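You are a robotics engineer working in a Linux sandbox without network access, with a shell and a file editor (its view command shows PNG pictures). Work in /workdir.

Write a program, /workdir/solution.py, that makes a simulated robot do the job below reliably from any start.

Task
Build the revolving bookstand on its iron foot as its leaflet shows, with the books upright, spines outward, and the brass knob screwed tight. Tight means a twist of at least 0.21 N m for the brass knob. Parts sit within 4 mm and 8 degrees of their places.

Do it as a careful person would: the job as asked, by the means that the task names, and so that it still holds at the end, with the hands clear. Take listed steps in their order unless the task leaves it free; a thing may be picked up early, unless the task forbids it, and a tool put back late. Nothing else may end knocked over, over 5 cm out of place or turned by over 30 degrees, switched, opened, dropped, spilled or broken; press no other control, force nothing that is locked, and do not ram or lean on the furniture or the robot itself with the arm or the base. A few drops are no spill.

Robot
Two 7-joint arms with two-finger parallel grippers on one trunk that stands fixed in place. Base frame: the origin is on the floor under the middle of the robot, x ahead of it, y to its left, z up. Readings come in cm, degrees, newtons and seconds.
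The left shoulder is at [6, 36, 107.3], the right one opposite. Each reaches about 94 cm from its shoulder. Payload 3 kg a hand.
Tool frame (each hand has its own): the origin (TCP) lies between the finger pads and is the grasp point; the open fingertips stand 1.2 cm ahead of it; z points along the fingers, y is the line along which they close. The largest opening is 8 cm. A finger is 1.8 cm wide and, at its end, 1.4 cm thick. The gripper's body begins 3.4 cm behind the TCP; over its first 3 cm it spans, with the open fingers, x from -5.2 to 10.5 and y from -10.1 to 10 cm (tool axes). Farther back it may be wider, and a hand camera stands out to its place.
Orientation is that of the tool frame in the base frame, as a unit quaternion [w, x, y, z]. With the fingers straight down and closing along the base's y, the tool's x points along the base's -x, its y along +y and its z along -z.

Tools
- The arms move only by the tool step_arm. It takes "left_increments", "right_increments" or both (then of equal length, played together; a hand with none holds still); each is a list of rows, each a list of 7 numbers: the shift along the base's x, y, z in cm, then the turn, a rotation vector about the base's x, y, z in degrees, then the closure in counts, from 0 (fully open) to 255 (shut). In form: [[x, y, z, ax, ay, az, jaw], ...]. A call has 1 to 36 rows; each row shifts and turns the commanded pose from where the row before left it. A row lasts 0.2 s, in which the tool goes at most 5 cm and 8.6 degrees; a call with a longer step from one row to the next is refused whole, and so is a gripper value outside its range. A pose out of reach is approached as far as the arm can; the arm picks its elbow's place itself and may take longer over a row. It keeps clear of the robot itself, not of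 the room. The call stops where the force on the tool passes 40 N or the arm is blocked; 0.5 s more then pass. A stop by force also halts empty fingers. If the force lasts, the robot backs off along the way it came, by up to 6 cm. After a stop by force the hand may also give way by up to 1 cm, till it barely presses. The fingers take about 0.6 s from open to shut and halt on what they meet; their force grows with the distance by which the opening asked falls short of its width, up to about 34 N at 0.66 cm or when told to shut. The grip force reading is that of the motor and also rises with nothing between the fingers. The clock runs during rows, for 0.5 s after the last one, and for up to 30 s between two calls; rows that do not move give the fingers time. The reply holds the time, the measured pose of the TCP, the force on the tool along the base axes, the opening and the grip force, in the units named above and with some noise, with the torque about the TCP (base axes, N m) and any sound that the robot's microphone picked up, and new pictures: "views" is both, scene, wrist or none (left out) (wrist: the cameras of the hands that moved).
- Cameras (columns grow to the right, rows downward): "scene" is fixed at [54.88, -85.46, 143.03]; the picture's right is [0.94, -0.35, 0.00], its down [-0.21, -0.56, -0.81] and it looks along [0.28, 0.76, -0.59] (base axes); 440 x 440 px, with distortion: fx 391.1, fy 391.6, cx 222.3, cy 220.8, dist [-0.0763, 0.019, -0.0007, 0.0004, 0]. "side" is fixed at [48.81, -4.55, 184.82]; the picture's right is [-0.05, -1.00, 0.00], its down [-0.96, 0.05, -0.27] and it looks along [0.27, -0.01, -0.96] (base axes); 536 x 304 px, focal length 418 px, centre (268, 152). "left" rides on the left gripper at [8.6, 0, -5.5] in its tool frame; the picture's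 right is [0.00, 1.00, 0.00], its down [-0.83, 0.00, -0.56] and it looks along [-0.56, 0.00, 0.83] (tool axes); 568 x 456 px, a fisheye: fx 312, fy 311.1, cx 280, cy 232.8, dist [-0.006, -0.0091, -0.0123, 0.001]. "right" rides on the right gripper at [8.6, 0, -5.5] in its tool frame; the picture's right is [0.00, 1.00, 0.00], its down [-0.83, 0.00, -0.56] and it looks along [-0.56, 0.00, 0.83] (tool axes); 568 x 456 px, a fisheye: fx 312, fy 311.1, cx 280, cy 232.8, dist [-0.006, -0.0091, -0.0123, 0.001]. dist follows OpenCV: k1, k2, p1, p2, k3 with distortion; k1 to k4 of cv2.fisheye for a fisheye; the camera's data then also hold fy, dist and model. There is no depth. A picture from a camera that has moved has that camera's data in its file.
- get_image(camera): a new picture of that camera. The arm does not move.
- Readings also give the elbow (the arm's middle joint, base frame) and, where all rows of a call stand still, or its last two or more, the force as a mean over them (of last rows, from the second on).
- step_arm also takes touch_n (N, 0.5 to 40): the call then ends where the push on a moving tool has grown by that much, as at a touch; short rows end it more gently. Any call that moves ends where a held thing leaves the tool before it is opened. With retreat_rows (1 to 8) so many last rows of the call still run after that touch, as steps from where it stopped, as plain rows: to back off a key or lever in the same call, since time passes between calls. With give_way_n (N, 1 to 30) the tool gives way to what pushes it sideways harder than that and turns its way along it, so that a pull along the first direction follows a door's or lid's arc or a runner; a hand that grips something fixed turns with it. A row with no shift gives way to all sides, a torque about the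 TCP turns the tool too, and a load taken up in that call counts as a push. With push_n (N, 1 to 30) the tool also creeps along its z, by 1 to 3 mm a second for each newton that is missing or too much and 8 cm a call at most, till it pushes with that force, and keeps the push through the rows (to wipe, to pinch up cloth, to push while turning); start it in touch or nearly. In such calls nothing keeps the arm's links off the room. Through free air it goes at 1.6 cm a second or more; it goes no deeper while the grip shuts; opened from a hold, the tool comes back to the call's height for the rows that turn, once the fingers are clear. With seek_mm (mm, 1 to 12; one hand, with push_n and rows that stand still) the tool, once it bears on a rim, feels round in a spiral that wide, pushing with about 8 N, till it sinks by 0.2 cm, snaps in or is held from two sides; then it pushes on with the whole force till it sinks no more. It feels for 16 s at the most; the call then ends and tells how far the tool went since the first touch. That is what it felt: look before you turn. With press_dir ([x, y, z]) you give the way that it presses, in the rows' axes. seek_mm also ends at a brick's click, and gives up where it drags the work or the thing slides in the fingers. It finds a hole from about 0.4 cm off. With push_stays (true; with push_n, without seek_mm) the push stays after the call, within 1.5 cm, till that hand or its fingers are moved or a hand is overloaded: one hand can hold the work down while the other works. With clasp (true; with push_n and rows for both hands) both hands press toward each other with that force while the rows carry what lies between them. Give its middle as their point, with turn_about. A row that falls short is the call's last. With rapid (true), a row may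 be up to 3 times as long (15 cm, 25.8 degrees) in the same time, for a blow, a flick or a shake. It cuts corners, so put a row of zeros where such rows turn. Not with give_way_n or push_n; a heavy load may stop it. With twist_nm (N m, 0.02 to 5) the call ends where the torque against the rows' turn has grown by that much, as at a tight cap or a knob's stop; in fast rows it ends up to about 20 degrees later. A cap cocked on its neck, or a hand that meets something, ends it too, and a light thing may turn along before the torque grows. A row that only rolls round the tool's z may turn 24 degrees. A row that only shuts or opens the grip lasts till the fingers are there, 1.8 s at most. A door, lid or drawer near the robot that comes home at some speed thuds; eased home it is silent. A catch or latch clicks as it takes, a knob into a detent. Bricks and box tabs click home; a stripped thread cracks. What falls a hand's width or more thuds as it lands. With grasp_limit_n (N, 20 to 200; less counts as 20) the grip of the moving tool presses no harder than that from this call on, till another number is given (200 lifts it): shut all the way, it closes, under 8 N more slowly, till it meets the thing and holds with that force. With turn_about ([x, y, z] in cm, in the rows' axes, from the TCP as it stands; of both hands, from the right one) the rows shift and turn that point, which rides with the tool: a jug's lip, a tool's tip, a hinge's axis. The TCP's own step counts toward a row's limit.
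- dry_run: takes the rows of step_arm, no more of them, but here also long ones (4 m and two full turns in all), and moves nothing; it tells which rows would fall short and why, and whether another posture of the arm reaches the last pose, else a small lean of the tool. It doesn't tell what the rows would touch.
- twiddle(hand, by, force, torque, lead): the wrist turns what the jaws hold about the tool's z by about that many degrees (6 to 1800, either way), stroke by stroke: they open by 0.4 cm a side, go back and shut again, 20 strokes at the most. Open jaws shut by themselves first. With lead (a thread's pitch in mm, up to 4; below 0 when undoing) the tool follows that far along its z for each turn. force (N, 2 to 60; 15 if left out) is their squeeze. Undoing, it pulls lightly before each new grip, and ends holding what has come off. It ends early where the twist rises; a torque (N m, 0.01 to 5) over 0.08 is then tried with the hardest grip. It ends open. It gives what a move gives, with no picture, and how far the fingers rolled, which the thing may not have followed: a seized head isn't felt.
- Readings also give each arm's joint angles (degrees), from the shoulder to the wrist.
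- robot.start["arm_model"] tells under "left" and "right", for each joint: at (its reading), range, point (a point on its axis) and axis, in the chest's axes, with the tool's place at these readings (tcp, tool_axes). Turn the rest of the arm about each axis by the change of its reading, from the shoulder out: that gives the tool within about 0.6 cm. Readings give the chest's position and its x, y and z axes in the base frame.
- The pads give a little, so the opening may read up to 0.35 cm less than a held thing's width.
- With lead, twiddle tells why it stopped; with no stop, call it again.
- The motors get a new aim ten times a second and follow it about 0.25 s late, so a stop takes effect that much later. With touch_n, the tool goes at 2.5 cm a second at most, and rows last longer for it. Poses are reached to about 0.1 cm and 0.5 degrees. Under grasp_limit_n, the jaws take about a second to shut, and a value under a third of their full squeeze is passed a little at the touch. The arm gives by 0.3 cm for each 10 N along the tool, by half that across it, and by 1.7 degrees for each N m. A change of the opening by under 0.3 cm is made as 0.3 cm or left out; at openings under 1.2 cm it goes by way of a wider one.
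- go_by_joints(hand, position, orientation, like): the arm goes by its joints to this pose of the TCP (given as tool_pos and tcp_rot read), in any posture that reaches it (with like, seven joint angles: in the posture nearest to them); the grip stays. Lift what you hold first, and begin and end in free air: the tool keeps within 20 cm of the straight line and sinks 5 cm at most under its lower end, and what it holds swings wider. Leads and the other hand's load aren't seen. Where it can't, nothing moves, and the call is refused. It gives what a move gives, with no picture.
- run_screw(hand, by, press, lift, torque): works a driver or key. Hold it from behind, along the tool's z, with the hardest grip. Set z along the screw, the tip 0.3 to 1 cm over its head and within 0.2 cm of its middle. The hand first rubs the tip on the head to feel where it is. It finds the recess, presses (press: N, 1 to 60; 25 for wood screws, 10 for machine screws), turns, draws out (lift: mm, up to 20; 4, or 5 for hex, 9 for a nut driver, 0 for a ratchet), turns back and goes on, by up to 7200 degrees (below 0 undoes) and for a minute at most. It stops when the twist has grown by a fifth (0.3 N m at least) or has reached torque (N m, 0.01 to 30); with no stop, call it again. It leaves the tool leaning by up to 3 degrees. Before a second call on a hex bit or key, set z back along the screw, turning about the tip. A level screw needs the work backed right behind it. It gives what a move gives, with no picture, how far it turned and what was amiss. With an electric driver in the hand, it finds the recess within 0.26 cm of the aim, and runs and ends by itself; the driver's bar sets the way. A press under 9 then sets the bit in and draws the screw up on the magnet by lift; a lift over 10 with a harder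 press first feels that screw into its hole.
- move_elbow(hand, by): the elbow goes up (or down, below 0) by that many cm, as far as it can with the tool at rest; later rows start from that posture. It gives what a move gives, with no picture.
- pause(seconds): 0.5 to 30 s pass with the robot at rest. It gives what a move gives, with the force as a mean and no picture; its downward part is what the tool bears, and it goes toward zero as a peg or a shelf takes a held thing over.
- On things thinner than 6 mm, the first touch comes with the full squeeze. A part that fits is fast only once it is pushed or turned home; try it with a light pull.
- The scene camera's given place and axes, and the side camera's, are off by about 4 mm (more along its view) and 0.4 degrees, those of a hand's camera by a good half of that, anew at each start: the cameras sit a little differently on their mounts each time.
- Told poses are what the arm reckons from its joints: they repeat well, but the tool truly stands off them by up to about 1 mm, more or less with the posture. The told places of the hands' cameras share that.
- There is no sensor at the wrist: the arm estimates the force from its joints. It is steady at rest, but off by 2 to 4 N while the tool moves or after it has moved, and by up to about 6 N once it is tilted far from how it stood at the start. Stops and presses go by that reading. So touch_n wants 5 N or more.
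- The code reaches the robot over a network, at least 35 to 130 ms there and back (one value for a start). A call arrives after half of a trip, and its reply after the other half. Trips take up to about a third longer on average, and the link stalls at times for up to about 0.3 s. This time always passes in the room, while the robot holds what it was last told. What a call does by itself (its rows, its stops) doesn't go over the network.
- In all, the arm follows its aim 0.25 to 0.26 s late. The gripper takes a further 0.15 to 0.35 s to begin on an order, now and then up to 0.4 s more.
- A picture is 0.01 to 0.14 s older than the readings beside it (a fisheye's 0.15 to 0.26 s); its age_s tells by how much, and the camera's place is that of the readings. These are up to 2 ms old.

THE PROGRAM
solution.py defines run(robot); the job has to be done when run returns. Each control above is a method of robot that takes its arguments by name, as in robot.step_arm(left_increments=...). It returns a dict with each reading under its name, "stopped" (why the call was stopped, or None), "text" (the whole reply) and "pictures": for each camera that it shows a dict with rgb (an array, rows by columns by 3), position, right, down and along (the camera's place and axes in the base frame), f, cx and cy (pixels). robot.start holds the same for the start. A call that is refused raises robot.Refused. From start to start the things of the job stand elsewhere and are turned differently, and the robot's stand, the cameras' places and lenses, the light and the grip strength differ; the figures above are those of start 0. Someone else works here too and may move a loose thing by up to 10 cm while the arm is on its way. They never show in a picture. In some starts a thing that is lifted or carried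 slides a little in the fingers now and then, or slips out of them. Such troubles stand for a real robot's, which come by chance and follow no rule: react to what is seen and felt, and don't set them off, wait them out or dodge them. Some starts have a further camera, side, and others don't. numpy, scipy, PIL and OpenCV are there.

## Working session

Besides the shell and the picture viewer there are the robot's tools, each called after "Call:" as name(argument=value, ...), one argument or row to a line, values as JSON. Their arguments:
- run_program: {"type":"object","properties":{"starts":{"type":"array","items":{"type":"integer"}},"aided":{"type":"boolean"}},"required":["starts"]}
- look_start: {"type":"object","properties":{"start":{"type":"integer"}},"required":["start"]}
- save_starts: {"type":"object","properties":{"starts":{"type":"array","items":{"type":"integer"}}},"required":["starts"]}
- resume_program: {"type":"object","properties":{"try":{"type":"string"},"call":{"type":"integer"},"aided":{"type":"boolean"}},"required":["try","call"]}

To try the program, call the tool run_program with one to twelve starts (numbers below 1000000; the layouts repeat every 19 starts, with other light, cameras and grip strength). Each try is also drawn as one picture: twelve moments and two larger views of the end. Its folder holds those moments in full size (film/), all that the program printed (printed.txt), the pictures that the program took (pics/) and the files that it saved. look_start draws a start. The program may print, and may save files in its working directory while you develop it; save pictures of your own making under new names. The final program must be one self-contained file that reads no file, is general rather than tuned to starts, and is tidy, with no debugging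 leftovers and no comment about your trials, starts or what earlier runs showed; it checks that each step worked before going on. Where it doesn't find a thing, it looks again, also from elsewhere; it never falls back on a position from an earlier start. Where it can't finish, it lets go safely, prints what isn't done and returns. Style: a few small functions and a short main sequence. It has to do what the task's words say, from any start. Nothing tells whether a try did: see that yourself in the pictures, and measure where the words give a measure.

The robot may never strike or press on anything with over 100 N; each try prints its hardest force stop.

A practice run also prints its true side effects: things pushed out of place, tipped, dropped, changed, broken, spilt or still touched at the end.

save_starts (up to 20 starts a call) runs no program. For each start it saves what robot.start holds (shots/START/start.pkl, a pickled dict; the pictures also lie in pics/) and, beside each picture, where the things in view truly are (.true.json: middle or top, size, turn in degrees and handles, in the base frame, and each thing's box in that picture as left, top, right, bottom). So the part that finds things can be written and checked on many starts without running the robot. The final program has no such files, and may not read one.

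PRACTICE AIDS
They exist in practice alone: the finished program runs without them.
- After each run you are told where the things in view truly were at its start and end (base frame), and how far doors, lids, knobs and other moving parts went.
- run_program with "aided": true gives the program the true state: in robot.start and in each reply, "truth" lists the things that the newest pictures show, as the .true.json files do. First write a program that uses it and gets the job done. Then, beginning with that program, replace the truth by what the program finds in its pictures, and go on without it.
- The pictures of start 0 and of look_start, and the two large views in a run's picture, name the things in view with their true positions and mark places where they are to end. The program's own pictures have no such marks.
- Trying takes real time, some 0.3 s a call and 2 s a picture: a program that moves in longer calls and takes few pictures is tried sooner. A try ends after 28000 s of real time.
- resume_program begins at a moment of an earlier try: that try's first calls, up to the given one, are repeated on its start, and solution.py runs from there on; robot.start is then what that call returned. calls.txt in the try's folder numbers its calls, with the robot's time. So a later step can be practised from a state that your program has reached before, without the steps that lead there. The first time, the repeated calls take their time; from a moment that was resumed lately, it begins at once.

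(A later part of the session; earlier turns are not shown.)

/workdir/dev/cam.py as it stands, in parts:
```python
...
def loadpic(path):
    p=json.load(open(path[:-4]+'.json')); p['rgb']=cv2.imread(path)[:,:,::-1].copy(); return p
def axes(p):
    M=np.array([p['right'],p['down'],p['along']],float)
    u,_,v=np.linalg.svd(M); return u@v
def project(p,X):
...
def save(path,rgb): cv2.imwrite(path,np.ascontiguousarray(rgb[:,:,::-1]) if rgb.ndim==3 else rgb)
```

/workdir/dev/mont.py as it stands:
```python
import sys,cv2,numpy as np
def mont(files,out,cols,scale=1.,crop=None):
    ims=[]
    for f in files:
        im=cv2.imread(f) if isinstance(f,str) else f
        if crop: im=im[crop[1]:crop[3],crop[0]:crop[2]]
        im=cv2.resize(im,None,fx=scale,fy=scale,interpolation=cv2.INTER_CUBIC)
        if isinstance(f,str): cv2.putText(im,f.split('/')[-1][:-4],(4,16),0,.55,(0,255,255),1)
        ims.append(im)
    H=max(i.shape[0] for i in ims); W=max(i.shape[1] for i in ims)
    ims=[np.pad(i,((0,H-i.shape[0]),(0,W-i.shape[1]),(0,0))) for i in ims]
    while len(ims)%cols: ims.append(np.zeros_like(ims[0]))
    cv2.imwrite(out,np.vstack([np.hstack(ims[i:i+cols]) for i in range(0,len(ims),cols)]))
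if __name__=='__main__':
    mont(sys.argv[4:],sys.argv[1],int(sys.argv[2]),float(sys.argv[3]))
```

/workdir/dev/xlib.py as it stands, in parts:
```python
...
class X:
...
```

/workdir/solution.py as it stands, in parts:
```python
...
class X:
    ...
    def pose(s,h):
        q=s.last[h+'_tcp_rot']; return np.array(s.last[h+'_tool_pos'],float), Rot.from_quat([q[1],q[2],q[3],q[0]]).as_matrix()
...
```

```bash
cd /workdir; cat > dev/meas.py <<'E'
import sys,glob; sys.path.insert(0,'/workdir/dev')
from cam import *
from mont import mont
from scipy.spatial.transform import Rotation as Rot
from scipy.optimize import least_squares
def rz(a): return Rot.from_euler('z',a,degrees=True).as_matrix()
def corr(p,c):
    q=dict(p); A=axes(p); A2=Rot.from_rotvec(c[3:],degrees=True).as_matrix()@A
    q['position']=np.array(p['position'])+np.array(c[:3])@A; q['right'],q['down'],q['along']=A2; return q
def line(a,b,n=12):
    t=(np.arange(n)+.7)/(n+.4); a=np.array(a,float); b=np.array(b,float)
    return a+t[:,None]*(b-a), np.tile((b-a)/np.linalg.norm(b-a),(n,1))
def rect(x0,x1,y0,y1,z,n=12):
    c=[(x0,y0,z),(x1,y0,z),(x1,y1,z),(x0,y1,z)]
    return [line(c[i],c[(i+1)%4],n) for i in range(4)]
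def boxe(x0,x1,y0,y1,z0,z1,n=12,bottom=False):
    return rect(x0,x1,y0,y1,z1,n)+(rect(x0,x1,y0,y1,z0,n) if bottom else [])+[line((x,y,z0),(x,y,z1),n) for x in(x0,x1) for y in(y0,y1)]
def circ(x,y,z,r,n=24):
    a=np.arange(n)*2*np.pi/n
    return [(np.c_[x+r*np.cos(a),y+r*np.sin(a),np.full(n,z)],np.c_[-np.sin(a),np.cos(a),0*a])]
def sil(x,y,z0,r0,z1,r1,eye,n=10):
    d=np.array([eye[0]-x,eye[1]-y]); d/=np.linalg.norm(d); s=np.array([-d[1],d[0]])
    return [line((*(np.array([x,y])+k*r0*s),z0),(*(np.array([x,y])+k*r1*s),z1),n) for k in(1,-1)]
def hidden(eye,P,boxes,eps=.04):
    h=np.zeros(len(P),bool); D=P-eye
    for b in boxes:
        if len(b)==6:
            lo=np.array(b[0::2])+eps; hi=np.array(b[1::2])-eps
            t0=(lo-eye)/(D+1e-12); t1=(hi-eye)/(D+1e-12)
            a=np.minimum(t0,t1).max(1); c=np.maximum(t0,t1).min(1)
        else:
            x,y,r,z0,z1=b; r-=eps; e=eye[:2]-[x,y]
            A=(D[:,:2]**2).sum(1); B=D[:,:2]@e; C=e@e-r*r; q=B*B-A*C; s=np.sqrt(np.maximum(q,0))
            t0=(z0+eps-eye[2])/D[:,2]; t1=(z1-eps-eye[2])/D[:,2]
            a=np.maximum((-B-s)/A,np.minimum(t0,t1)); c=np.where(q>0,np.minimum((-B+s)/A,np.maximum(t0,t1)),-1)
        h|=(a<c)&(a<1)&(c>0)
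    return h
def selfmask():
    m=np.zeros((456,568),np.uint8)
    cv2.fillPoly(m,[np.array([(0,385),(45,395),(62,362),(105,335),(118,305),(172,305),(180,335),(172,388),(135,410),(135,425),(280,432),(428,425),(428,410),(385,388),(378,335),(385,305),(440,305),(452,335),(490,362),(505,392),(568,370),(568,456),(0,456)])],1)
    v,u=np.mgrid[:456,:568]; m[np.hypot(u-280,v-233)>322]=1; m[:3]=1; m[:,:3]=1; m[:,-3:]=1
    return m
SM=selfmask()
def search(p,uv,nrm,R):
    if 'f32' not in p: p['f32']=cv2.GaussianBlur(p['rgb'].astype(np.float32),(0,0),.6)
    s=np.arange(-R-1,R+1.01,.5); t=np.c_[-nrm[:,1],nrm[:,0]]; prof=0
    for k in(-1.5,0,1.5):
        q=(uv[:,None]+s[None,:,None]*nrm[:,None]+k*t[:,None]).astype(np.float32)
        prof=prof+cv2.remap(p['f32'],q[...,0],q[...,1],cv2.INTER_CUBIC)/3
    g=np.linalg.norm(prof[:,2:]-prof[:,:-2],axis=-1); s=s[1:-1]
    pk=(g[:,1:-1]>=g[:,2:])&(g[:,1:-1]>g[:,:-2]); sc=np.sqrt(g[:,1:-1])*pk*np.exp(-.5*(s[1:-1]/(.7*R))**2)
    i=sc.argmax(1)+1; n=np.arange(len(uv)); a,b,c=g[n,i-1],g[n,i],g[n,i+1]
    return s[i]+.25*(a-c)/np.minimum(a-2*b+c,-1e-6), np.where(sc.max(1)>0,b,0)
def fit(pics,model,P,free,sched=(6,4,3,2,2),verbose=True):
    """model(P,eye)->(edges,boxes) in object frame; pose in P x,y,yaw ; cal c0..c5"""
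    def geo(P,p,objs):
        q=corr(p,[P['c%d'%i] for i in range(6)]); out=[]
        for key,m in objs:
            R=rz(P[key+'a']); o=np.array([P[key+'x'],P[key+'y'],0]); eye=(q['position']-o)@R
            E,B=m(P,eye); X=np.vstack([e[0] for e in E]); T=np.vstack([e[1] for e in E])
            out.append((X@R.T+o,T@R.T,eye,X,B))
        return q,out
    for R in sched:
        M=[]
        for p in pics:
            q,out=geo(P,p,model); X=np.vstack([o[0] for o in out]); T=np.vstack([o[1] for o in out]); vis=~np.concatenate([hidden(o[2],o[3],o[4]) for o in out])
            uv=project(q,X); t=project(q,X+.01*T)-uv; t/=np.linalg.norm(t,axis=1,keepdims=True); n=np.c_[-t[:,1],t[:,0]]
            ij=np.round(uv).astype(int); ins=(ij>=0).all(1)&(ij<[568,456]).all(1); vis&=ins; vis[vis]=SM[ij[vis,1],ij[vis,0]]==0
            d,g=search(p,uv,n,R); ok=vis&(g>5); M.append((ok,(uv+d[:,None]*n)[ok],n[ok],np.minimum(g[ok]/25,1),vis))
        def res(x):
            Q=dict(P); Q.update(zip(free,x)); r=[]
            for p,(ok,tg,n,w,_) in zip(pics,M):
                q,out=geo(Q,p,model); X=np.vstack([o[0] for o in out]); r.append(((project(q,X[ok])-tg)*n).sum(1)*w)
            return np.concatenate(r)
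        s=least_squares(res,[P[k] for k in free],loss='cauchy',f_scale=.15*R+.1,max_nfev=6,diff_step=None,x_scale=1.)
        P.update(zip(free,s.x))
    if verbose: print('n',len(s.fun),'med',np.median(np.abs(s.fun)).round(3),{k:round(float(P[k]),3) for k in free})
    ims=[]
    for p,m in zip(pics,M):
        q,out=geo(P,p,model); uv=project(q,np.vstack([o[0] for o in out]))[m[4]]
        if not len(uv): continue
        c=(uv.min(0)+uv.max(0))/2; h=max(40,(uv.max(0)-uv.min(0)).max()/2+12); k=300/h
        A=np.array([[k,0,300-k*c[0]],[0,k,300-k*c[1]]]); im=cv2.warpAffine((255*(p['rgb'][:,:,::-1]/255.)**.7).astype(np.uint8),A,(600,600),flags=cv2.INTER_CUBIC)
        for u in uv@A[:,:2].T+A[:,2]: cv2.circle(im,(int(u[0]*16),int(u[1]*16)),18,(0,255,0),-1,cv2.LINE_AA,4)
        ims.append(im)
    return ims
def shelf(P,eye):
    h=P['h']; z=P['zs']; c=P['c']; t=P['t']
    E=boxe(-h,h,-h,h,P['z0'],z,20)+boxe(-c,c,-c,c,z,P['zc'])+boxe(-t,t,-t,t,P['zc'],P['zt'],6)+sil(0,0,P['zt']+.2,P['rs'],P['z0']+13.1,P['rs'],eye,5)
    for k in range(4):
        R=rz(90*k)
        for a,b in rect(P['s0'],P['s1'],P['w0'],P['w1'],z,10)+circ(P['hp'],P['hp'],z,P['hr'],10): E.append((a@R.T,b@R.T))
    return E,[(-h,h,-h,h,P['z0'],z),(-c,c,-c,c,z,P['zc']),(-t,t,-t,t,P['zc'],P['zt'])]
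def foot(P,eye):
    E=circ(0,0,P['fz1'],P['fr1'],60)+circ(0,0,P['fz2'],P['fr2'],50)+sil(0,0,P['fz2']+.5,P['pr'],79.2,P['pr'],eye)
    return E,[(0,0,P['fr2'],74.9,P['fz2']),(0,0,P['pr'],74.9,80)]
E
cat > dev/m1.py <<'E'
from meas import *
L=[loadpic(f) for f in sorted(glob.glob('runs/006_start0/pics/*_left.png'))[4:]]
P=dict(Sx=81,Sy=15,Sa=2,h=7.5,z0=74.9,zs=76.1,c=1.5,t=.9,zc=85,zt=86.6,rs=.3,s0=1.5,s1=7.3,w0=.6,w1=1.5,hp=6.6,hr=.42,Fx=74.1,Fy=-4.2,Fa=0,fz1=75.3,fr1=6.2,fz2=77.2,fr2=4.6,pr=.6)
P.update({'c%d'%i:0. for i in range(6)})
C=['c%d'%i for i in range(6)]
fit(L,[('S',shelf)],P,['Sx','Sy','Sa','zs','c0','c1','c3','c4'],(6,4))
ims=fit(L,[('S',shelf)],P,['Sx','Sy','Sa','zs','c','t','zc','zt','rs','s0','s1','w0','w1','hp','hr']+C,(5,4,3,2,2))
mont([ims[i] for i in (0,2,4,7,8,10)],'v/a.png',3)
pickle.dump(P,open('dev/P_left.pkl','wb'))
E
time python3 dev/m1.py
```

```text
n 5076 med 0.433 {'Sx': 80.996, 'Sy': 15.079, 'Sa': 2.182, 'zs': 75.953, 'c0': -0.134, 'c1': -0.025, 'c3': 0.11, 'c4': -0.36}
n 5062 med 0.253 {'Sx': 80.999, 'Sy': 15.08, 'Sa': 2.129, 'zs': 76.305, 'c': 1.479, 't': 0.875, 'zc': 84.919, 'zt': 86.858, 'rs': 0.388, 's0': 1.638, 's1': 7.306, 'w0': 0.661, 'w1': 1.534, 'hp': 6.603, 'hr': 0.399, 'c0': -0.1, 'c1': 0.17, 'c2': -0.308, 'c3': 0.126, 'c4': -0.299, 'c5': 0.115}
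real	0m13.175s
user	0m15.849s
sys	0m0.389s
```

View /workdir/v/a.png

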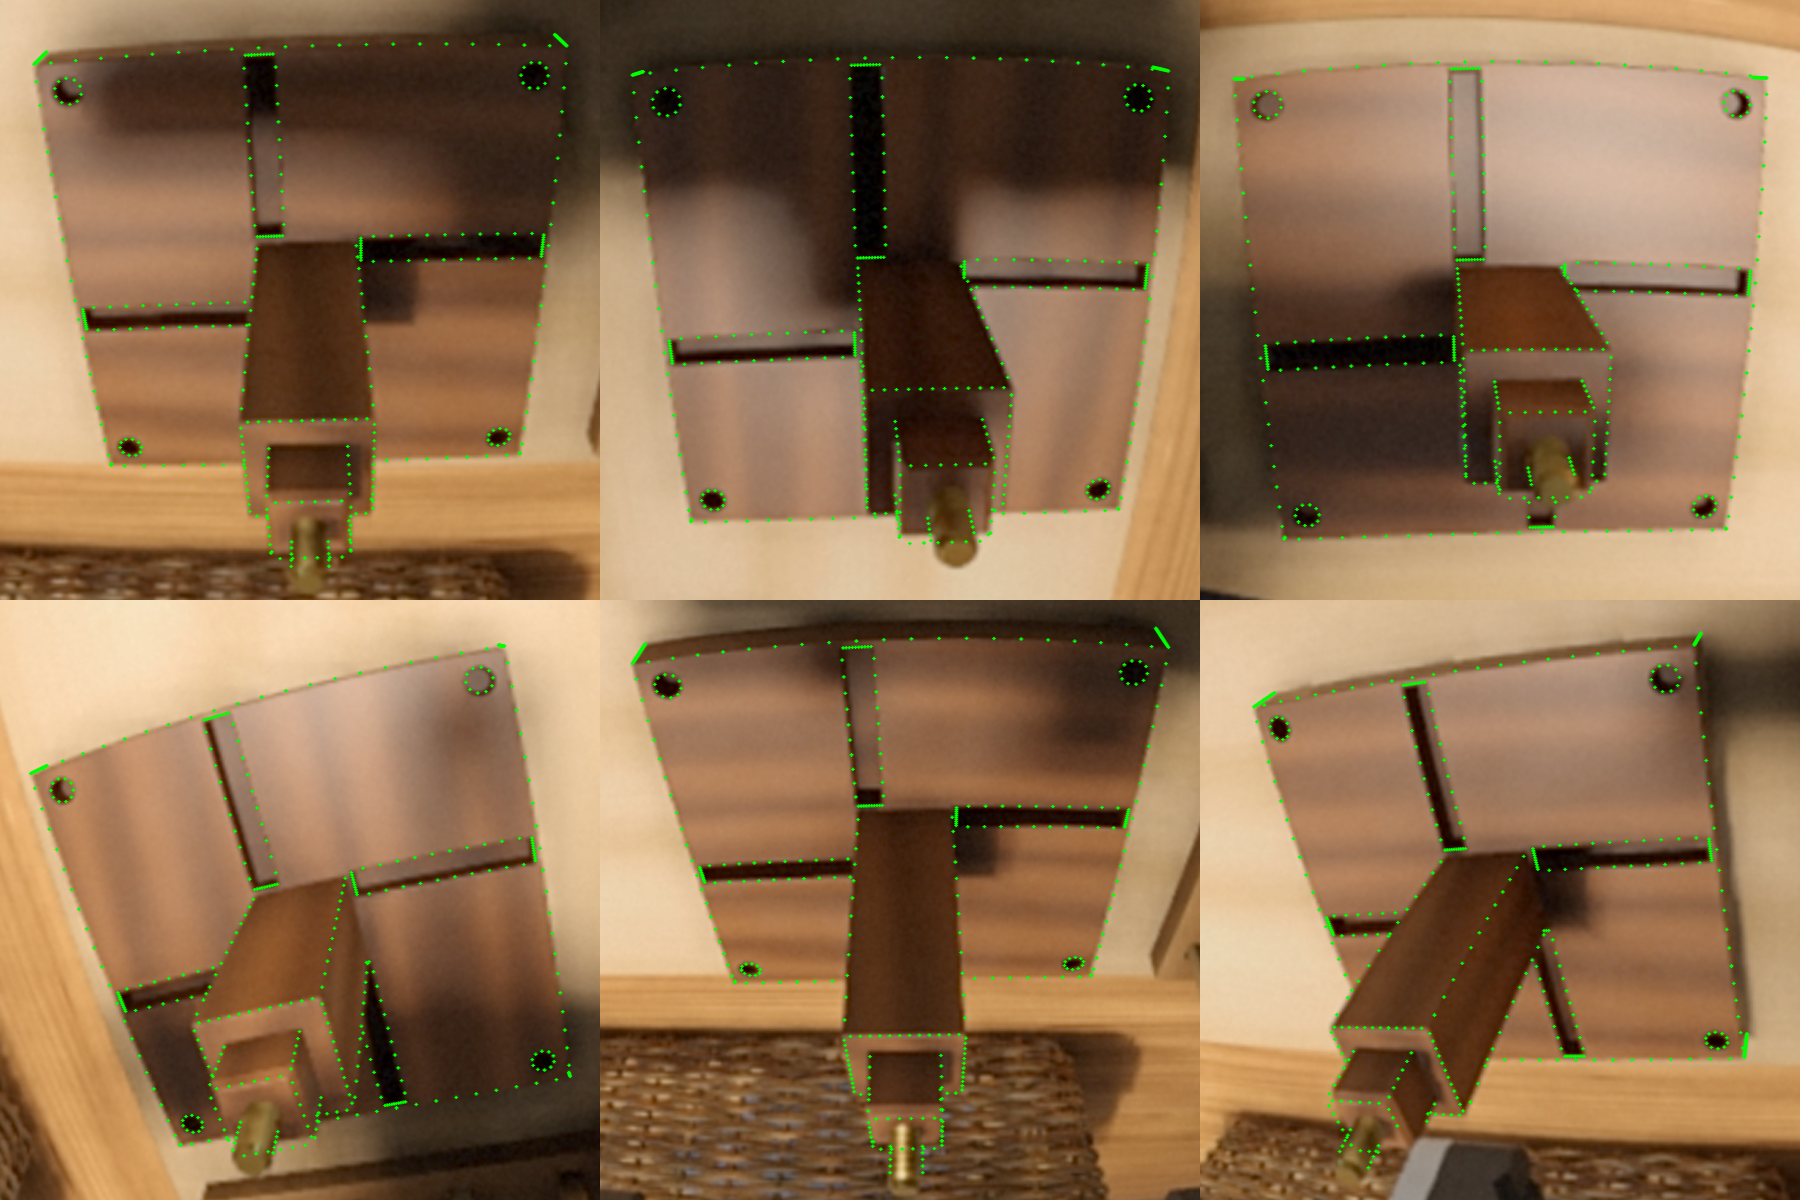

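```bash
cd /workdir; cat > dev/m2.py <<'E'
from meas import *
L=[loadpic(f) for f in sorted(glob.glob('runs/006_start0/pics/*_right.png'))[1:]]
def top(P,eye):
    h=P['h']; b=P['b']; k=P['k']
    return rect(-h,h,-h,h,P['tz'],20)+boxe(-b,b,-b,b,P['tz'],P['bz'],8)+rect(-k,k,-k,k,P['bz'],6),[(-h,h,-h,h,74.9,P['tz']),(-b,b,-b,b,P['tz'],P['bz'])]
def post(P,eye):
    return circ(0,0,P['pz'],P['p1'],20),[]
def book(P,eye):
    a,b=P['ba'],P['bb']
    return boxe(-a,a,-b,b,74.9,82.5),[(-a,a,-b,b,74.9,82.5)]
P=dict(Tx=88.5,Ty=-28.2,Ta=8,h=7.5,tz=75.7,b=2,bz=76.9,k=.93,Fx=74.1,Fy=-4.2,Fa=0,fz1=75.3,fr1=6.2,fz2=77.2,fr2=4.6,pr=.6,pz=84.8,p1=.62,ba=1.5,bb=2.75,Bx=60.6,By=-32.8,Ba=-90,Cx=72.4,Cy=-23.7,Ca=62,Dx=70.3,Dy=-32.3,Da=-177)
for i,x in enumerate([73.5,77.8,82.1,86.4]): P.update({f'{i}x':x,f'{i}y':-42,f'{i}a':0})
P.update({'c%d'%i:0. for i in range(6)})
C=['c%d'%i for i in range(6)]
fit(L[:8],[('T',top)],P,['Tx','Ty','Ta','tz'],(10,6,4))
fit(L[8:11],[('F',foot)],P,['Fx','Fy','fz1','fz2','fr2'],(8,6,4))
objs=[('T',top),('F',foot),('B',book),('C',book),('D',book)]+[(str(i),post) for i in range(4)]
fit(L,objs,P,'Tx Ty Ta tz b bz k Fx Fy fz1 fz2 fr2 pr p1 pz ba bb Bx By Ba Cx Cy Ca Dx Dy Da 0x 0y 1x 1y 2x 2y 3x 3y'.split()+C,(5,3,2))
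ims=fit([L[1],L[4]],objs[:1],P,['Tx'],(2,))+fit([L[9],L[10]],objs[1:2],P,['Fx'],(2,))+fit([L[6],L[7]],objs[5:],P,['0x'],(2,))
mont(ims,'v/a.png',3)
pickle.dump(P,open('dev/P_right.pkl','wb'))
K=[corr(p,[P[c] for c in C]) for p in L[11:]]
ims=[]
for p in K[1:]:
    c=project(p,[56,-27.3,75.8]); A=np.array([[5,0,250-5*c[0]],[0,5,250-5*c[1]]]); ims.append(cv2.warpAffine((255*(p['rgb'][:,:,::-1]/255.)**.7).astype(np.uint8),A,(500,500),flags=cv2.INTER_CUBIC))
mont(ims,'v/b.png',3)
E
time python3 dev/m2.py
```

```text
n 1132 med 0.532 {'Tx': 88.044, 'Ty': -28.897, 'Ta': 5.013, 'tz': 75.721}
n 293 med 0.572 {'Fx': 74.194, 'Fy': -4.336, 'fz1': 75.478, 'fz2': 77.393, 'fr2': 4.604}
n 5291 med 0.297 {'Tx': 87.903, 'Ty': -28.722, 'Ta': 5.132, 'tz': 75.668, 'b': 1.982, 'bz': 77.072, 'k': 0.928, 'Fx': 74.098, 'Fy': -4.228, 'fz1': 75.356, 'fz2': 76.934, 'fr2': 4.478, 'pr': 0.611, 'p1': 0.651, 'pz': 84.858, 'ba': 1.405, 'bb': 2.73, 'Bx': 60.592, 'By': -32.825, 'Ba': -90.04, 'Cx': 72.418, 'Cy': -23.662, 'Ca': 61.994, 'Dx': 70.253, 'Dy': -32.321, 'Da': -177.36, '0x': 73.485, '0y': -42.006, '1x': 77.78, '1y': -42.024, '2x': 82.082, '2y': -42.013, '3x': 86.383, '3y': -42.012, 'c0': 0.034, 'c1': -0.124, 'c2': -0.037, 'c3': -0.002, 'c4': -0.332, 'c5': 0.074}
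n 290 med 0.118 {'Tx': 87.912}
n 194 med 0.194 {'Fx': 74.105}
n 152 med 0.166 {'0x': 73.478}
real	0m15.697s
user	0m16.743s
sys	0m0.216s
```

View /workdir/v/a.png

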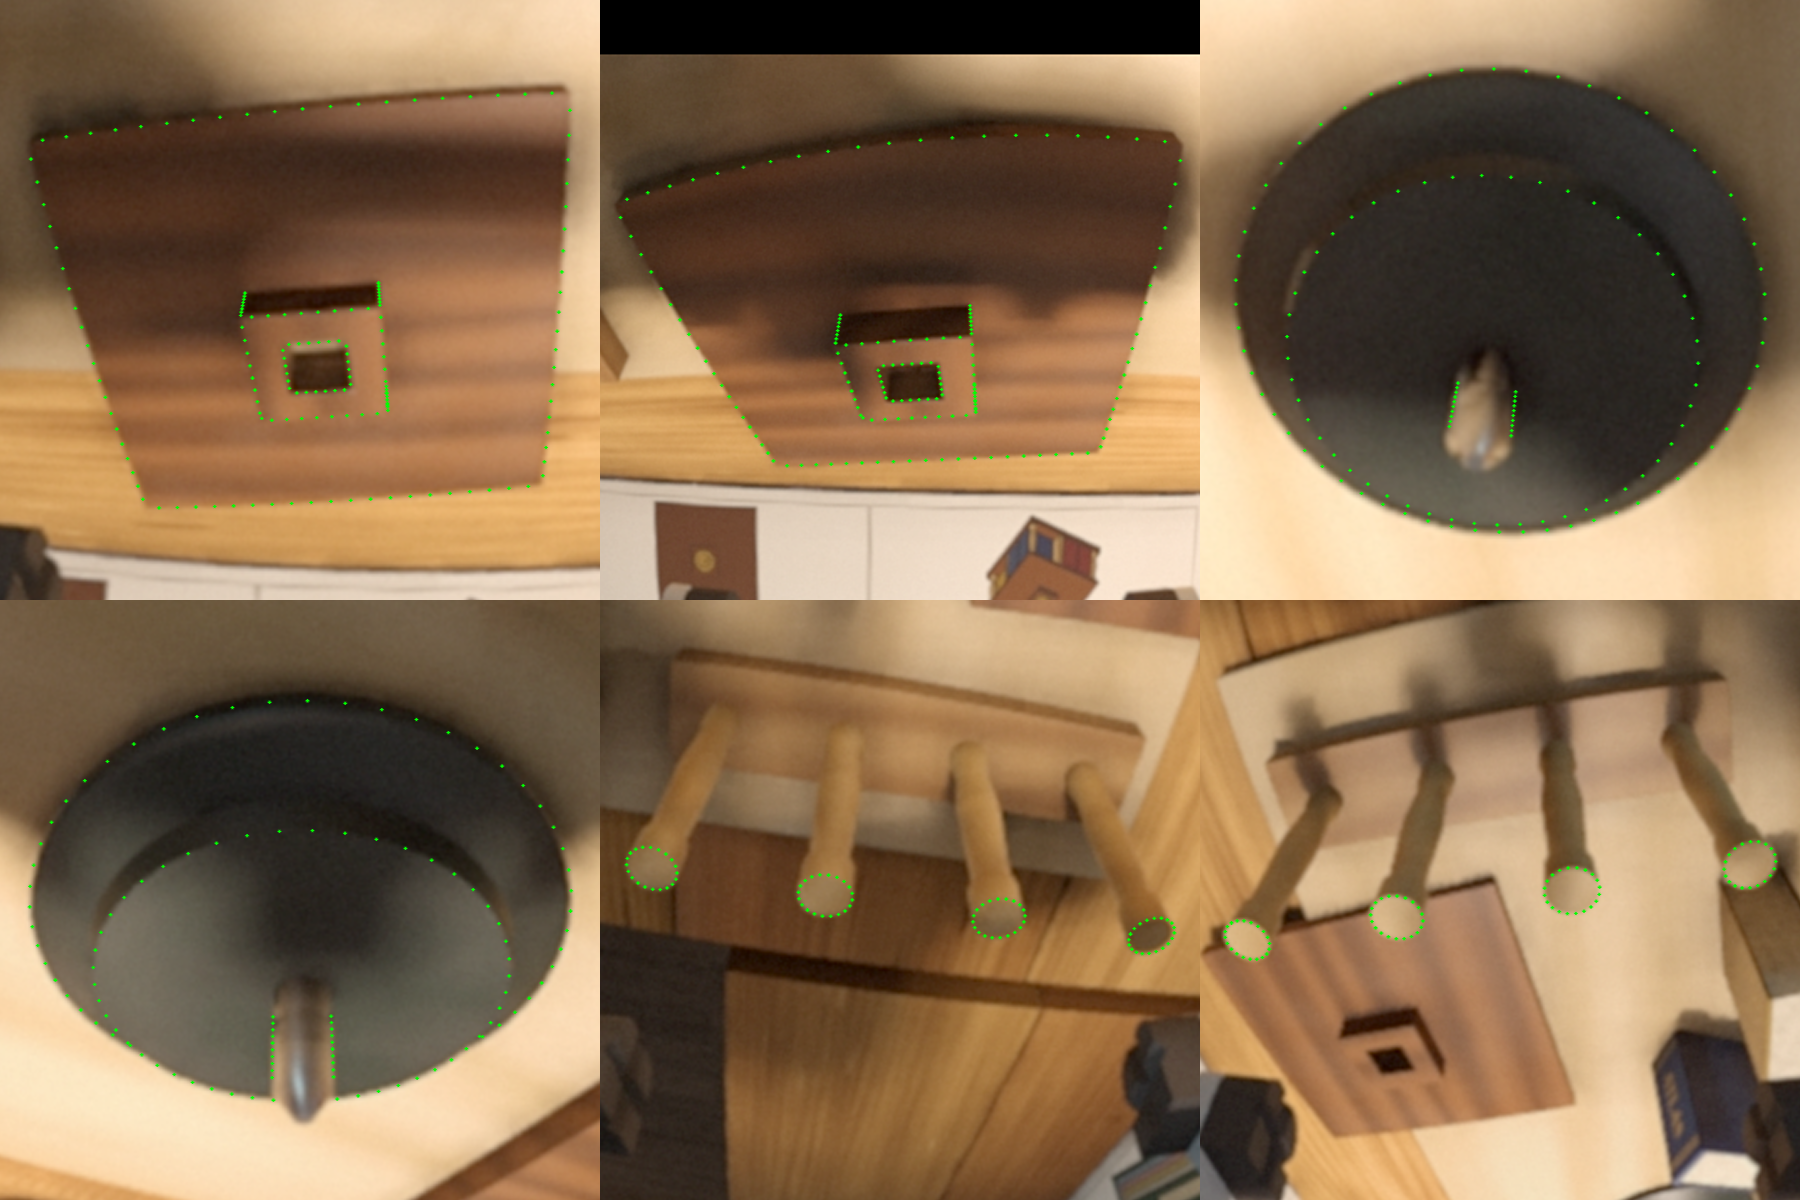

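View /workdir/v/b.png

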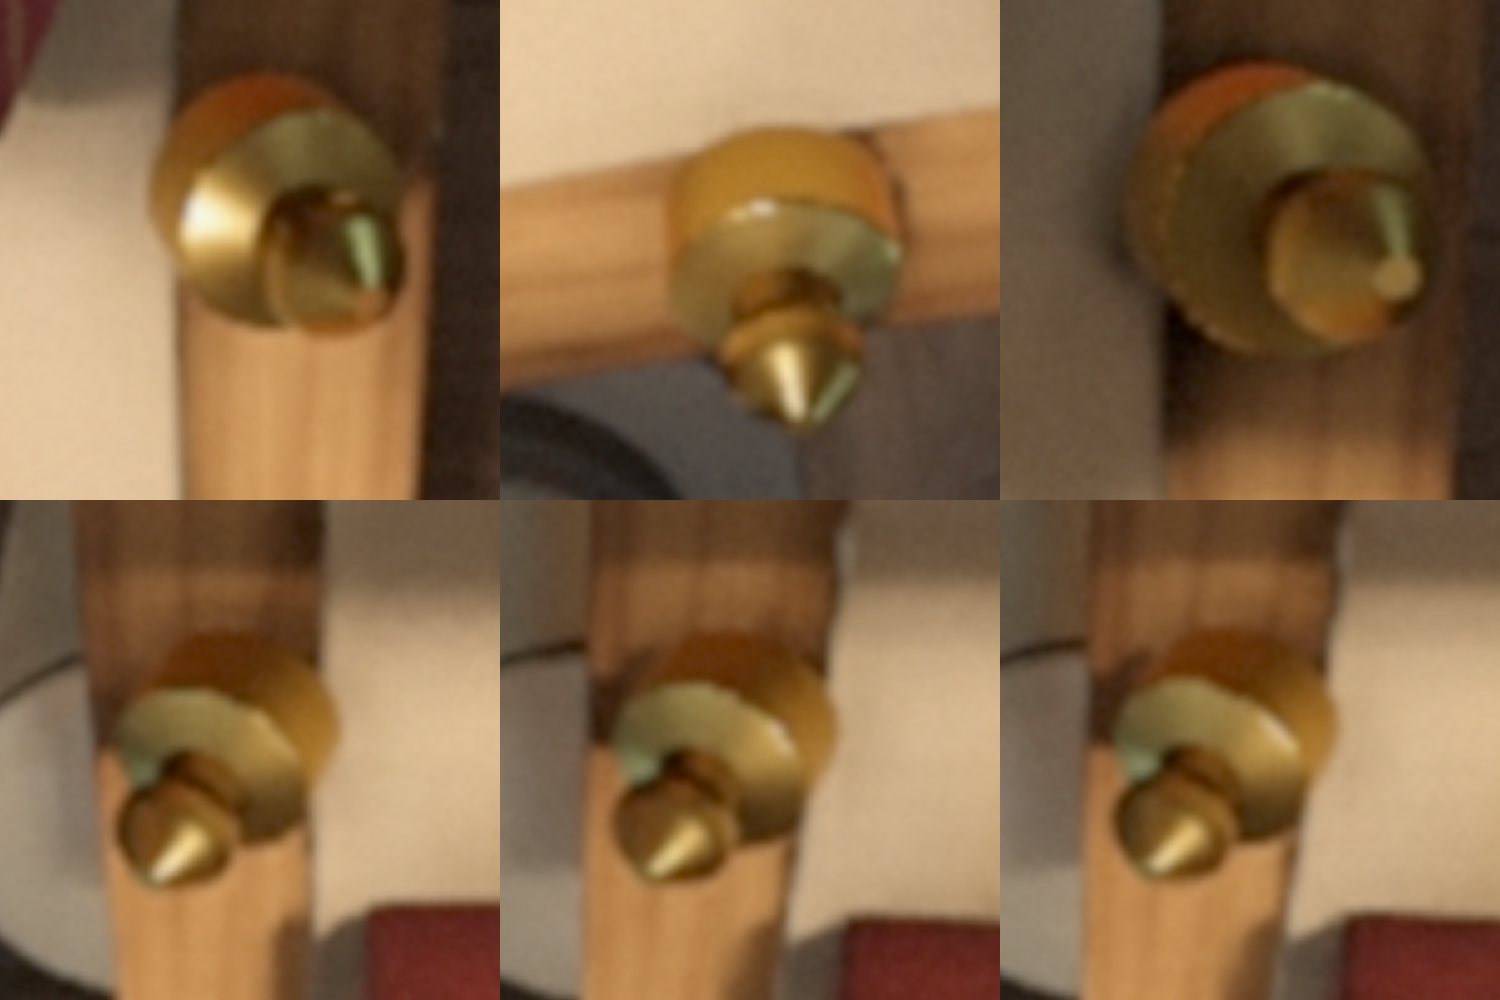

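```bash
cd /workdir; cat > dev/m3.py <<'E'
from meas import *
P=pickle.load(open('dev/P_right.pkl','rb'))
L=[loadpic(f) for f in sorted(glob.glob('runs/006_start0/pics/*_right.png'))[12:17]]+[loadpic('runs/004_start0/pics/052_right.png')]
def knob(P,eye):
    return circ(0,0,P['k0'],P['r0'],30)+circ(0,0,P['k1'],P['r1'],30)+circ(0,0,P['k2'],P['r2'],20)+circ(0,0,P['k3'],.14,6),[(0,0,P['r0'],P['k0'],P['k1']),(0,0,P['r2'],P['k2']-.15,P['k2']+.15)]
K=[corr(p,[P['c%d'%i] for i in range(6)]) for p in L]
def px(p,u,v): return project(p,[56,-27.3,75.8])+(np.array([u,v])-250)/5
print('tip',tri([(K[1],px(K[1],368,303)),(K[2],px(K[2],302,425)),(K[3],px(K[3],396,275)),(K[4],px(K[4],152,383))]))
P.update(Kx=56.05,Ky=-27.25,Ka=0,k0=74.6,r0=1.5,k1=76.1,r1=1.5,k2=77.7,r2=.75,k3=78.6)
ims=fit(L,[('K',knob)],P,'Kx Ky k0 r0 k1 r1 k2 r2'.split(),(5,4,3,2,2))
mont(ims,'v/a.png',3,.7)
E
python3 dev/m3.py
cat > dev/m4.py <<'E'
from meas import *
# leaflet final picture, fitted with a camera model
p=loadpic('runs/004_start0/pics/006_right.png')
o=np.array([103.1,-10.2,74.3]); ex=np.array([-2.15,-42.2,0]); ex/=np.linalg.norm(ex)
hor=np.cross(ex,[0,0,1.]); hor*=np.sign(hor[0]); a=np.radians(30); ey=hor*np.sin(a)+np.array([0,0,np.cos(a)])
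s=150
u,v=np.meshgrid(np.arange(9*s)/s+7,9.6-np.arange(9*s)/s)
uv=project(p,o+u[...,None]*ex+v[...,None]*ey).astype(np.float32)
im=cv2.remap(p['rgb'],uv[...,0],uv[...,1],cv2.INTER_LANCZOS4)
im=(255*(im/255.)**.6).astype(np.uint8)
save('v/leaf_final.png',im)
E
python3 dev/m4.py
```

```text
tip [ 54.70133016 -27.67248543  77.97565625]
n 147 med 0.433 {'Kx': 56.137, 'Ky': -27.274, 'k0': 74.875, 'r0': 1.558, 'k1': 75.914, 'r1': 1.469, 'k2': 77.814, 'r2': 0.756}
```

View /workdir/v/a.png

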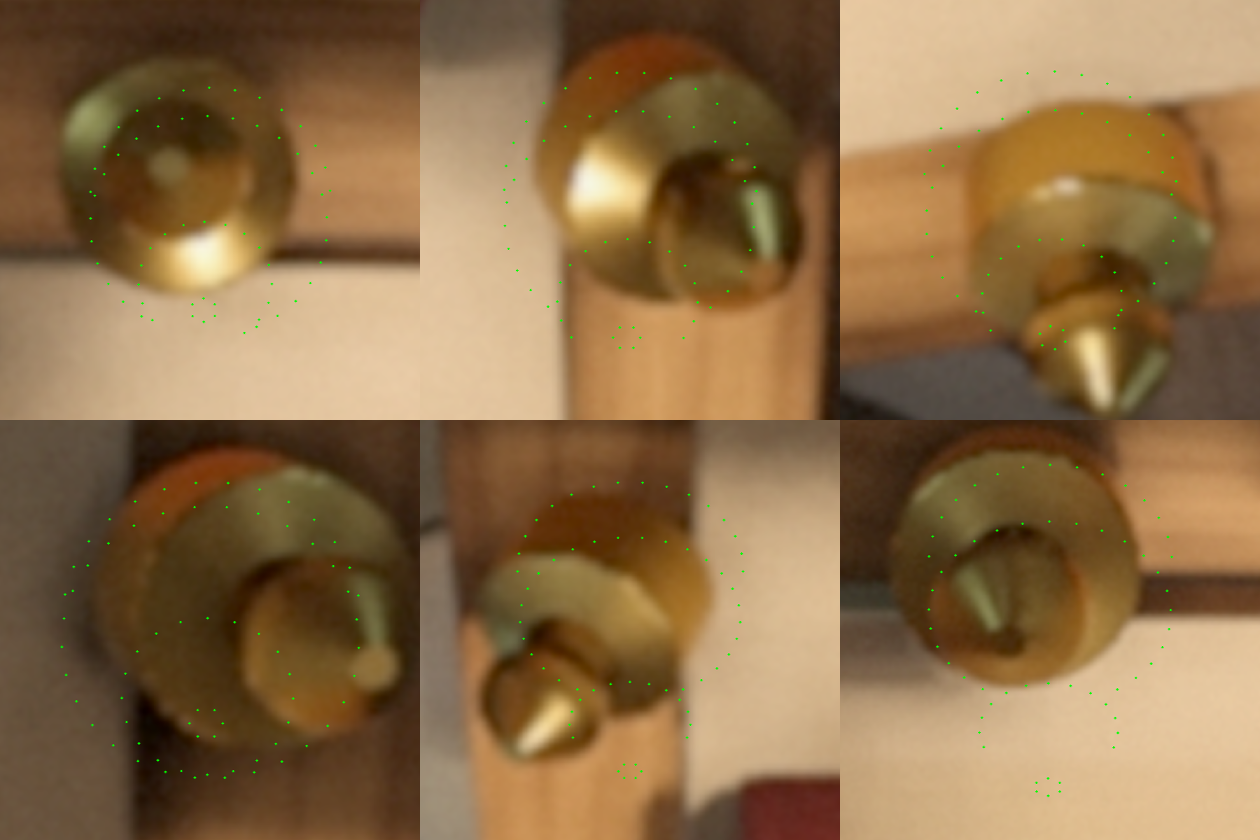

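View /workdir/v/leaf_final.png

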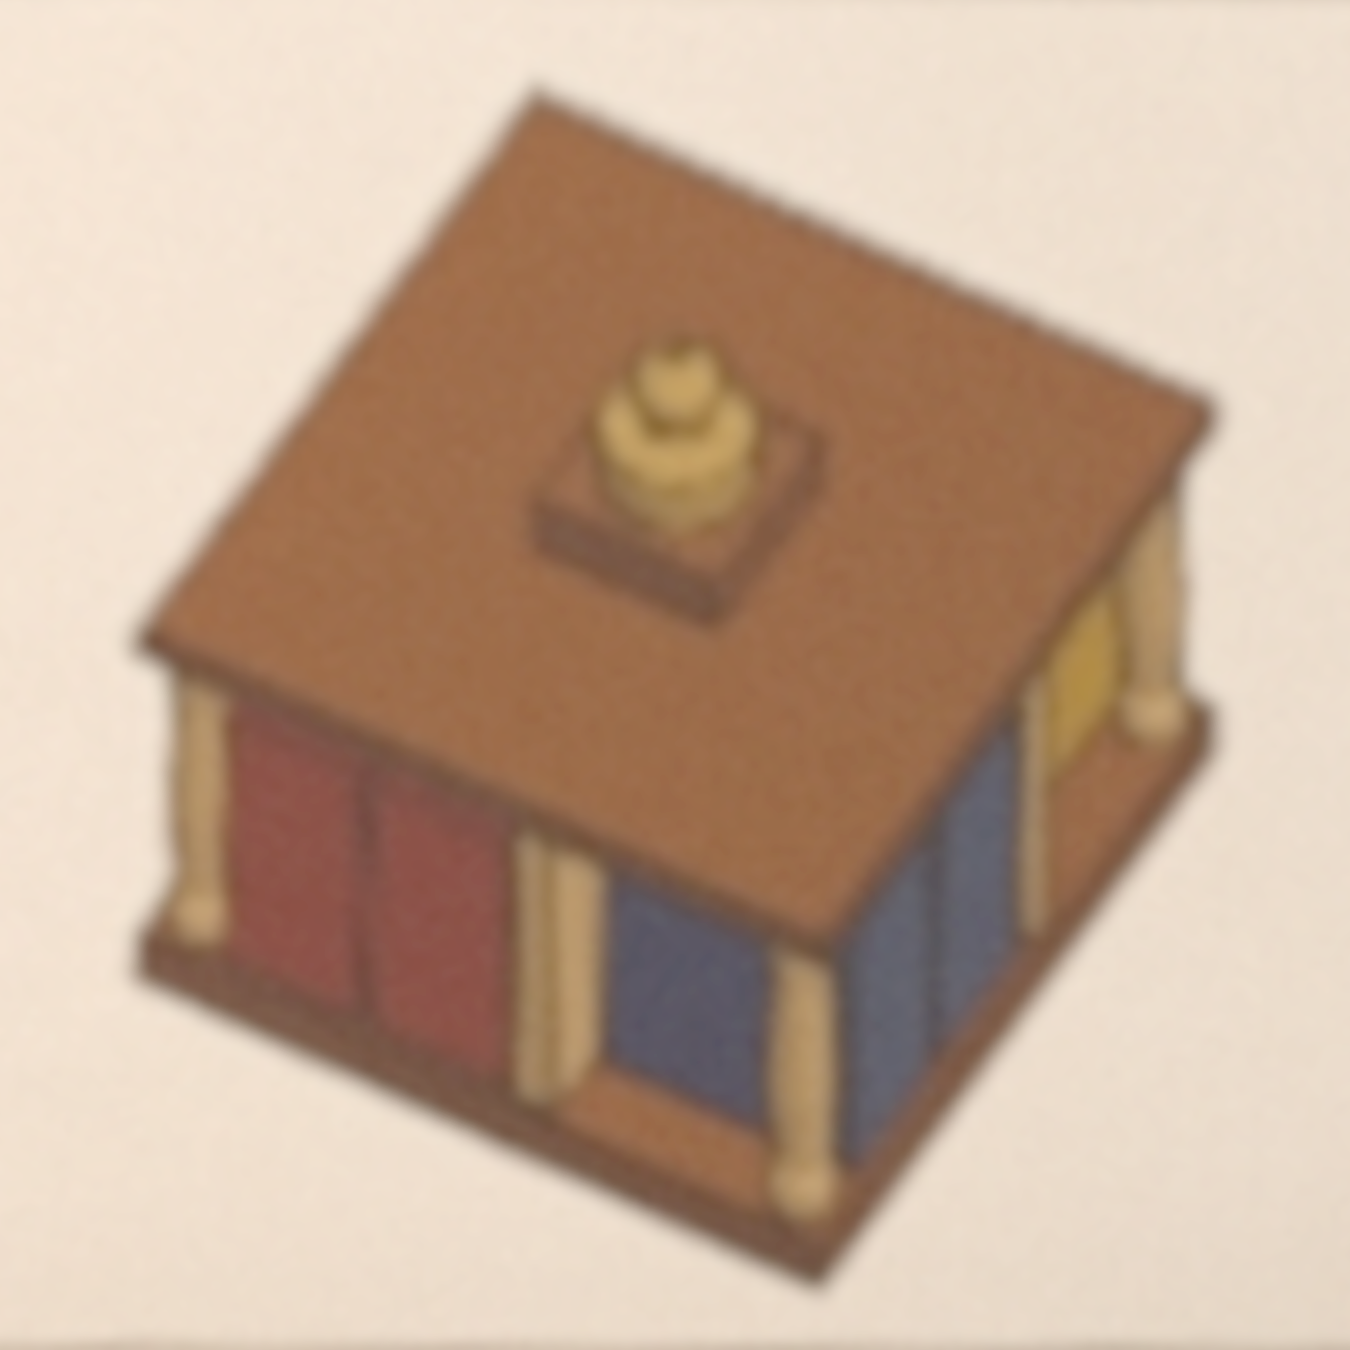

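```bash
cd /workdir; sed -i 's/Kx=56.05,Ky=-27.25,Ka=0,k0=74.6,r0=1.5,k1=76.1,r1=1.5,k2=77.7,r2=.75,k3=78.6/Kx=54.7,Ky=-27.67,Ka=0,k0=74.4,r0=1.45,k1=75.8,r1=1.45,k2=77.1,r2=.75,k3=78./; s/Kx Ky k0 r0 k1 r1 k2 r2/Kx Ky k0 r0 k1 r1 k2 r2 k3/' dev/m3.py; python3 dev/m3.py
cat > dev/xlib.py <<'E'
import numpy as np, cv2, json, pickle
from scipy.spatial.transform import Rotation as Rot
DOWN=np.array([[-1.,0,0],[0,1,0],[0,0,-1]])
def rz(a): return Rot.from_euler('z',a,degrees=True).as_matrix()
def ry(a): return Rot.from_euler('y',a,degrees=True).as_matrix()
def RR(yaw,pitch): return rz(yaw)@ry(-pitch)@DOWN
class H:
    def __init__(s,robot,h):
        s.r=robot; s.h=h; s.last=robot.start
        s.jaw=255 if robot.start[h+'_gripper_force']>8 else int(np.clip(round((8-robot.start[h+'_opening'])/8*255),0,255))
        s.sync()
    def meas(s):
        q=s.last[s.h+'_tcp_rot']; return np.array(s.last[s.h+'_tool_pos'],float), Rot.from_quat([q[1],q[2],q[3],q[0]]).as_matrix()
    def sync(s,rot=True):
        s.p,R=s.meas()
        if rot:
            s.R=R; e=Rot.from_matrix(R@DOWN.T).as_euler('xyz',degrees=True); s.pitch=-e[1]
            j=s.last[s.h+'_joint angles'][6]*(1 if s.h=='left' else -1); s.yaw=e[2]+360*round((j-e[2])/360)
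    def rows(s,p,yaw=None,pitch=None,step=4.,turn=8.):
        yaw=s.yaw if yaw is None else yaw; pitch=s.pitch if pitch is None else pitch
        d=np.array(p,float)-s.p; n=int(max(1,np.ceil(np.linalg.norm(d)/step),np.ceil(np.hypot(yaw-s.yaw,pitch-s.pitch)/turn))); out=[]
        for i in range(1,n+1):
            R=RR(s.yaw+(yaw-s.yaw)*i/n,s.pitch+(pitch-s.pitch)*i/n); out.append([*map(float,d/n),*map(float,Rot.from_matrix(R@s.R.T).as_rotvec(degrees=True)),s.jaw]); s.R=R
        s.p=np.array(p,float); s.yaw=yaw; s.pitch=pitch; return out
    def still(s,n): return [[0,0,0,0,0,0,s.jaw]]*n
    def step(s,rows,tag='',**k):
        for i in range(0,len(rows),36):
            s.last=s.r.step_arm(**{s.h+'_increments':rows[i:i+36]},**k)
            if s.last['stopped']: break
        if s.last['stopped']: s.p[2]=s.meas()[0][2]
        s.show(tag); return s.last
    def show(s,tag=''):
        L=s.last; p,R=s.meas(); h=s.h
        extra=[l for l in L['text'].split('\n') if not l.startswith(('time','left_','right_','chest','left joints','right joints'))]
        print(tag,h[0],p,np.round(Rot.from_matrix(R@DOWN.T).as_euler('xyz',degrees=True),1),'F',L[h+'_ft_force'],'Tz',L[h+'_ft_torque'][2],'o',L[h+'_opening'],'g',L[h+'_gripper_force'],*[e[:230] for e in extra])
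    def go(s,p,yaw=None,pitch=None,step=4.,turn=8.,tag='',n=2,**k):
        return s.step(s.rows(p,yaw,pitch,step,turn)+s.still(n),tag,**k)
    def dz(s,d,**k): return s.go(s.p+[0,0,d],**k)
    def grip(s,w,**k):
        s.jaw=int(np.clip(round((8-w)/8*255),0,255)); return s.step(s.still(1),'grip%.1f'%w,**k)
    def pic(s,cam=None):
        r=s.r.get_image(camera=cam or s.h); s.truth=r.get('truth'); return r['pictures'][cam or s.h]
    def tell(s,*names):
        r=s.r.get_image(camera='side')
        T=r.get('truth'); T=T['things'] if isinstance(T,dict) else T
        out=[t for t in T if any(n in t['name'] for n in names)]
        print('   TRUTH',[(t['name'][:7],t['centre'],t['yaw'],t['tilt']) for t in out]); return out
E
cat > dev/e4.py <<'E'
def run(robot):
    L=H(robot,'left'); R=H(robot,'right')
    L.go([55,30,102],0,0)
    R.go([74.1,-4.2,92],0,0); R.grip(3); R.go([74.1,-4.2,78.5]); R.grip(0); R.dz(1.5,step=.5,tag='lift'); R.go([68.5,-6,80],step=1);R.go([72,-7,80],step=1); R.pic()
    R.go([72,-7,78],step=.3,touch_n=8,tag='down'); R.grip(3); R.dz(14); R.go([55,-36,100]); R.tell('foot')
    L.go([81,15.05,95],2,0); L.grip(4); L.go([81,15.05,86.05]); L.pic(); L.grip(0); L.dz(7,step=1.5,tag='lift'); L.pic()
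    L.go([72,-7,92],-30,step=2); L.pic(); L.go([72,-7,87.5],step=.3,touch_n=8,tag='down'); L.step(L.still(3))
    L.go(L.p,0,turn=4,tag='turn'); L.go(L.p,-30,turn=4,tag='turn')
    L.grip(4); L.dz(8); L.pic(); L.go([60,20,100],0); L.tell('foot','shelf')
E
cat dev/xlib.py dev/e4.py > solution.py
```

```text
tip [ 54.70133016 -27.67248543  77.97565625]
n 164 med 0.279 {'Kx': 54.714, 'Ky': -27.654, 'k0': 74.662, 'r0': 1.464, 'k1': 75.659, 'r1': 1.535, 'k2': 77.469, 'r2': 0.761, 'k3': 77.978}
```

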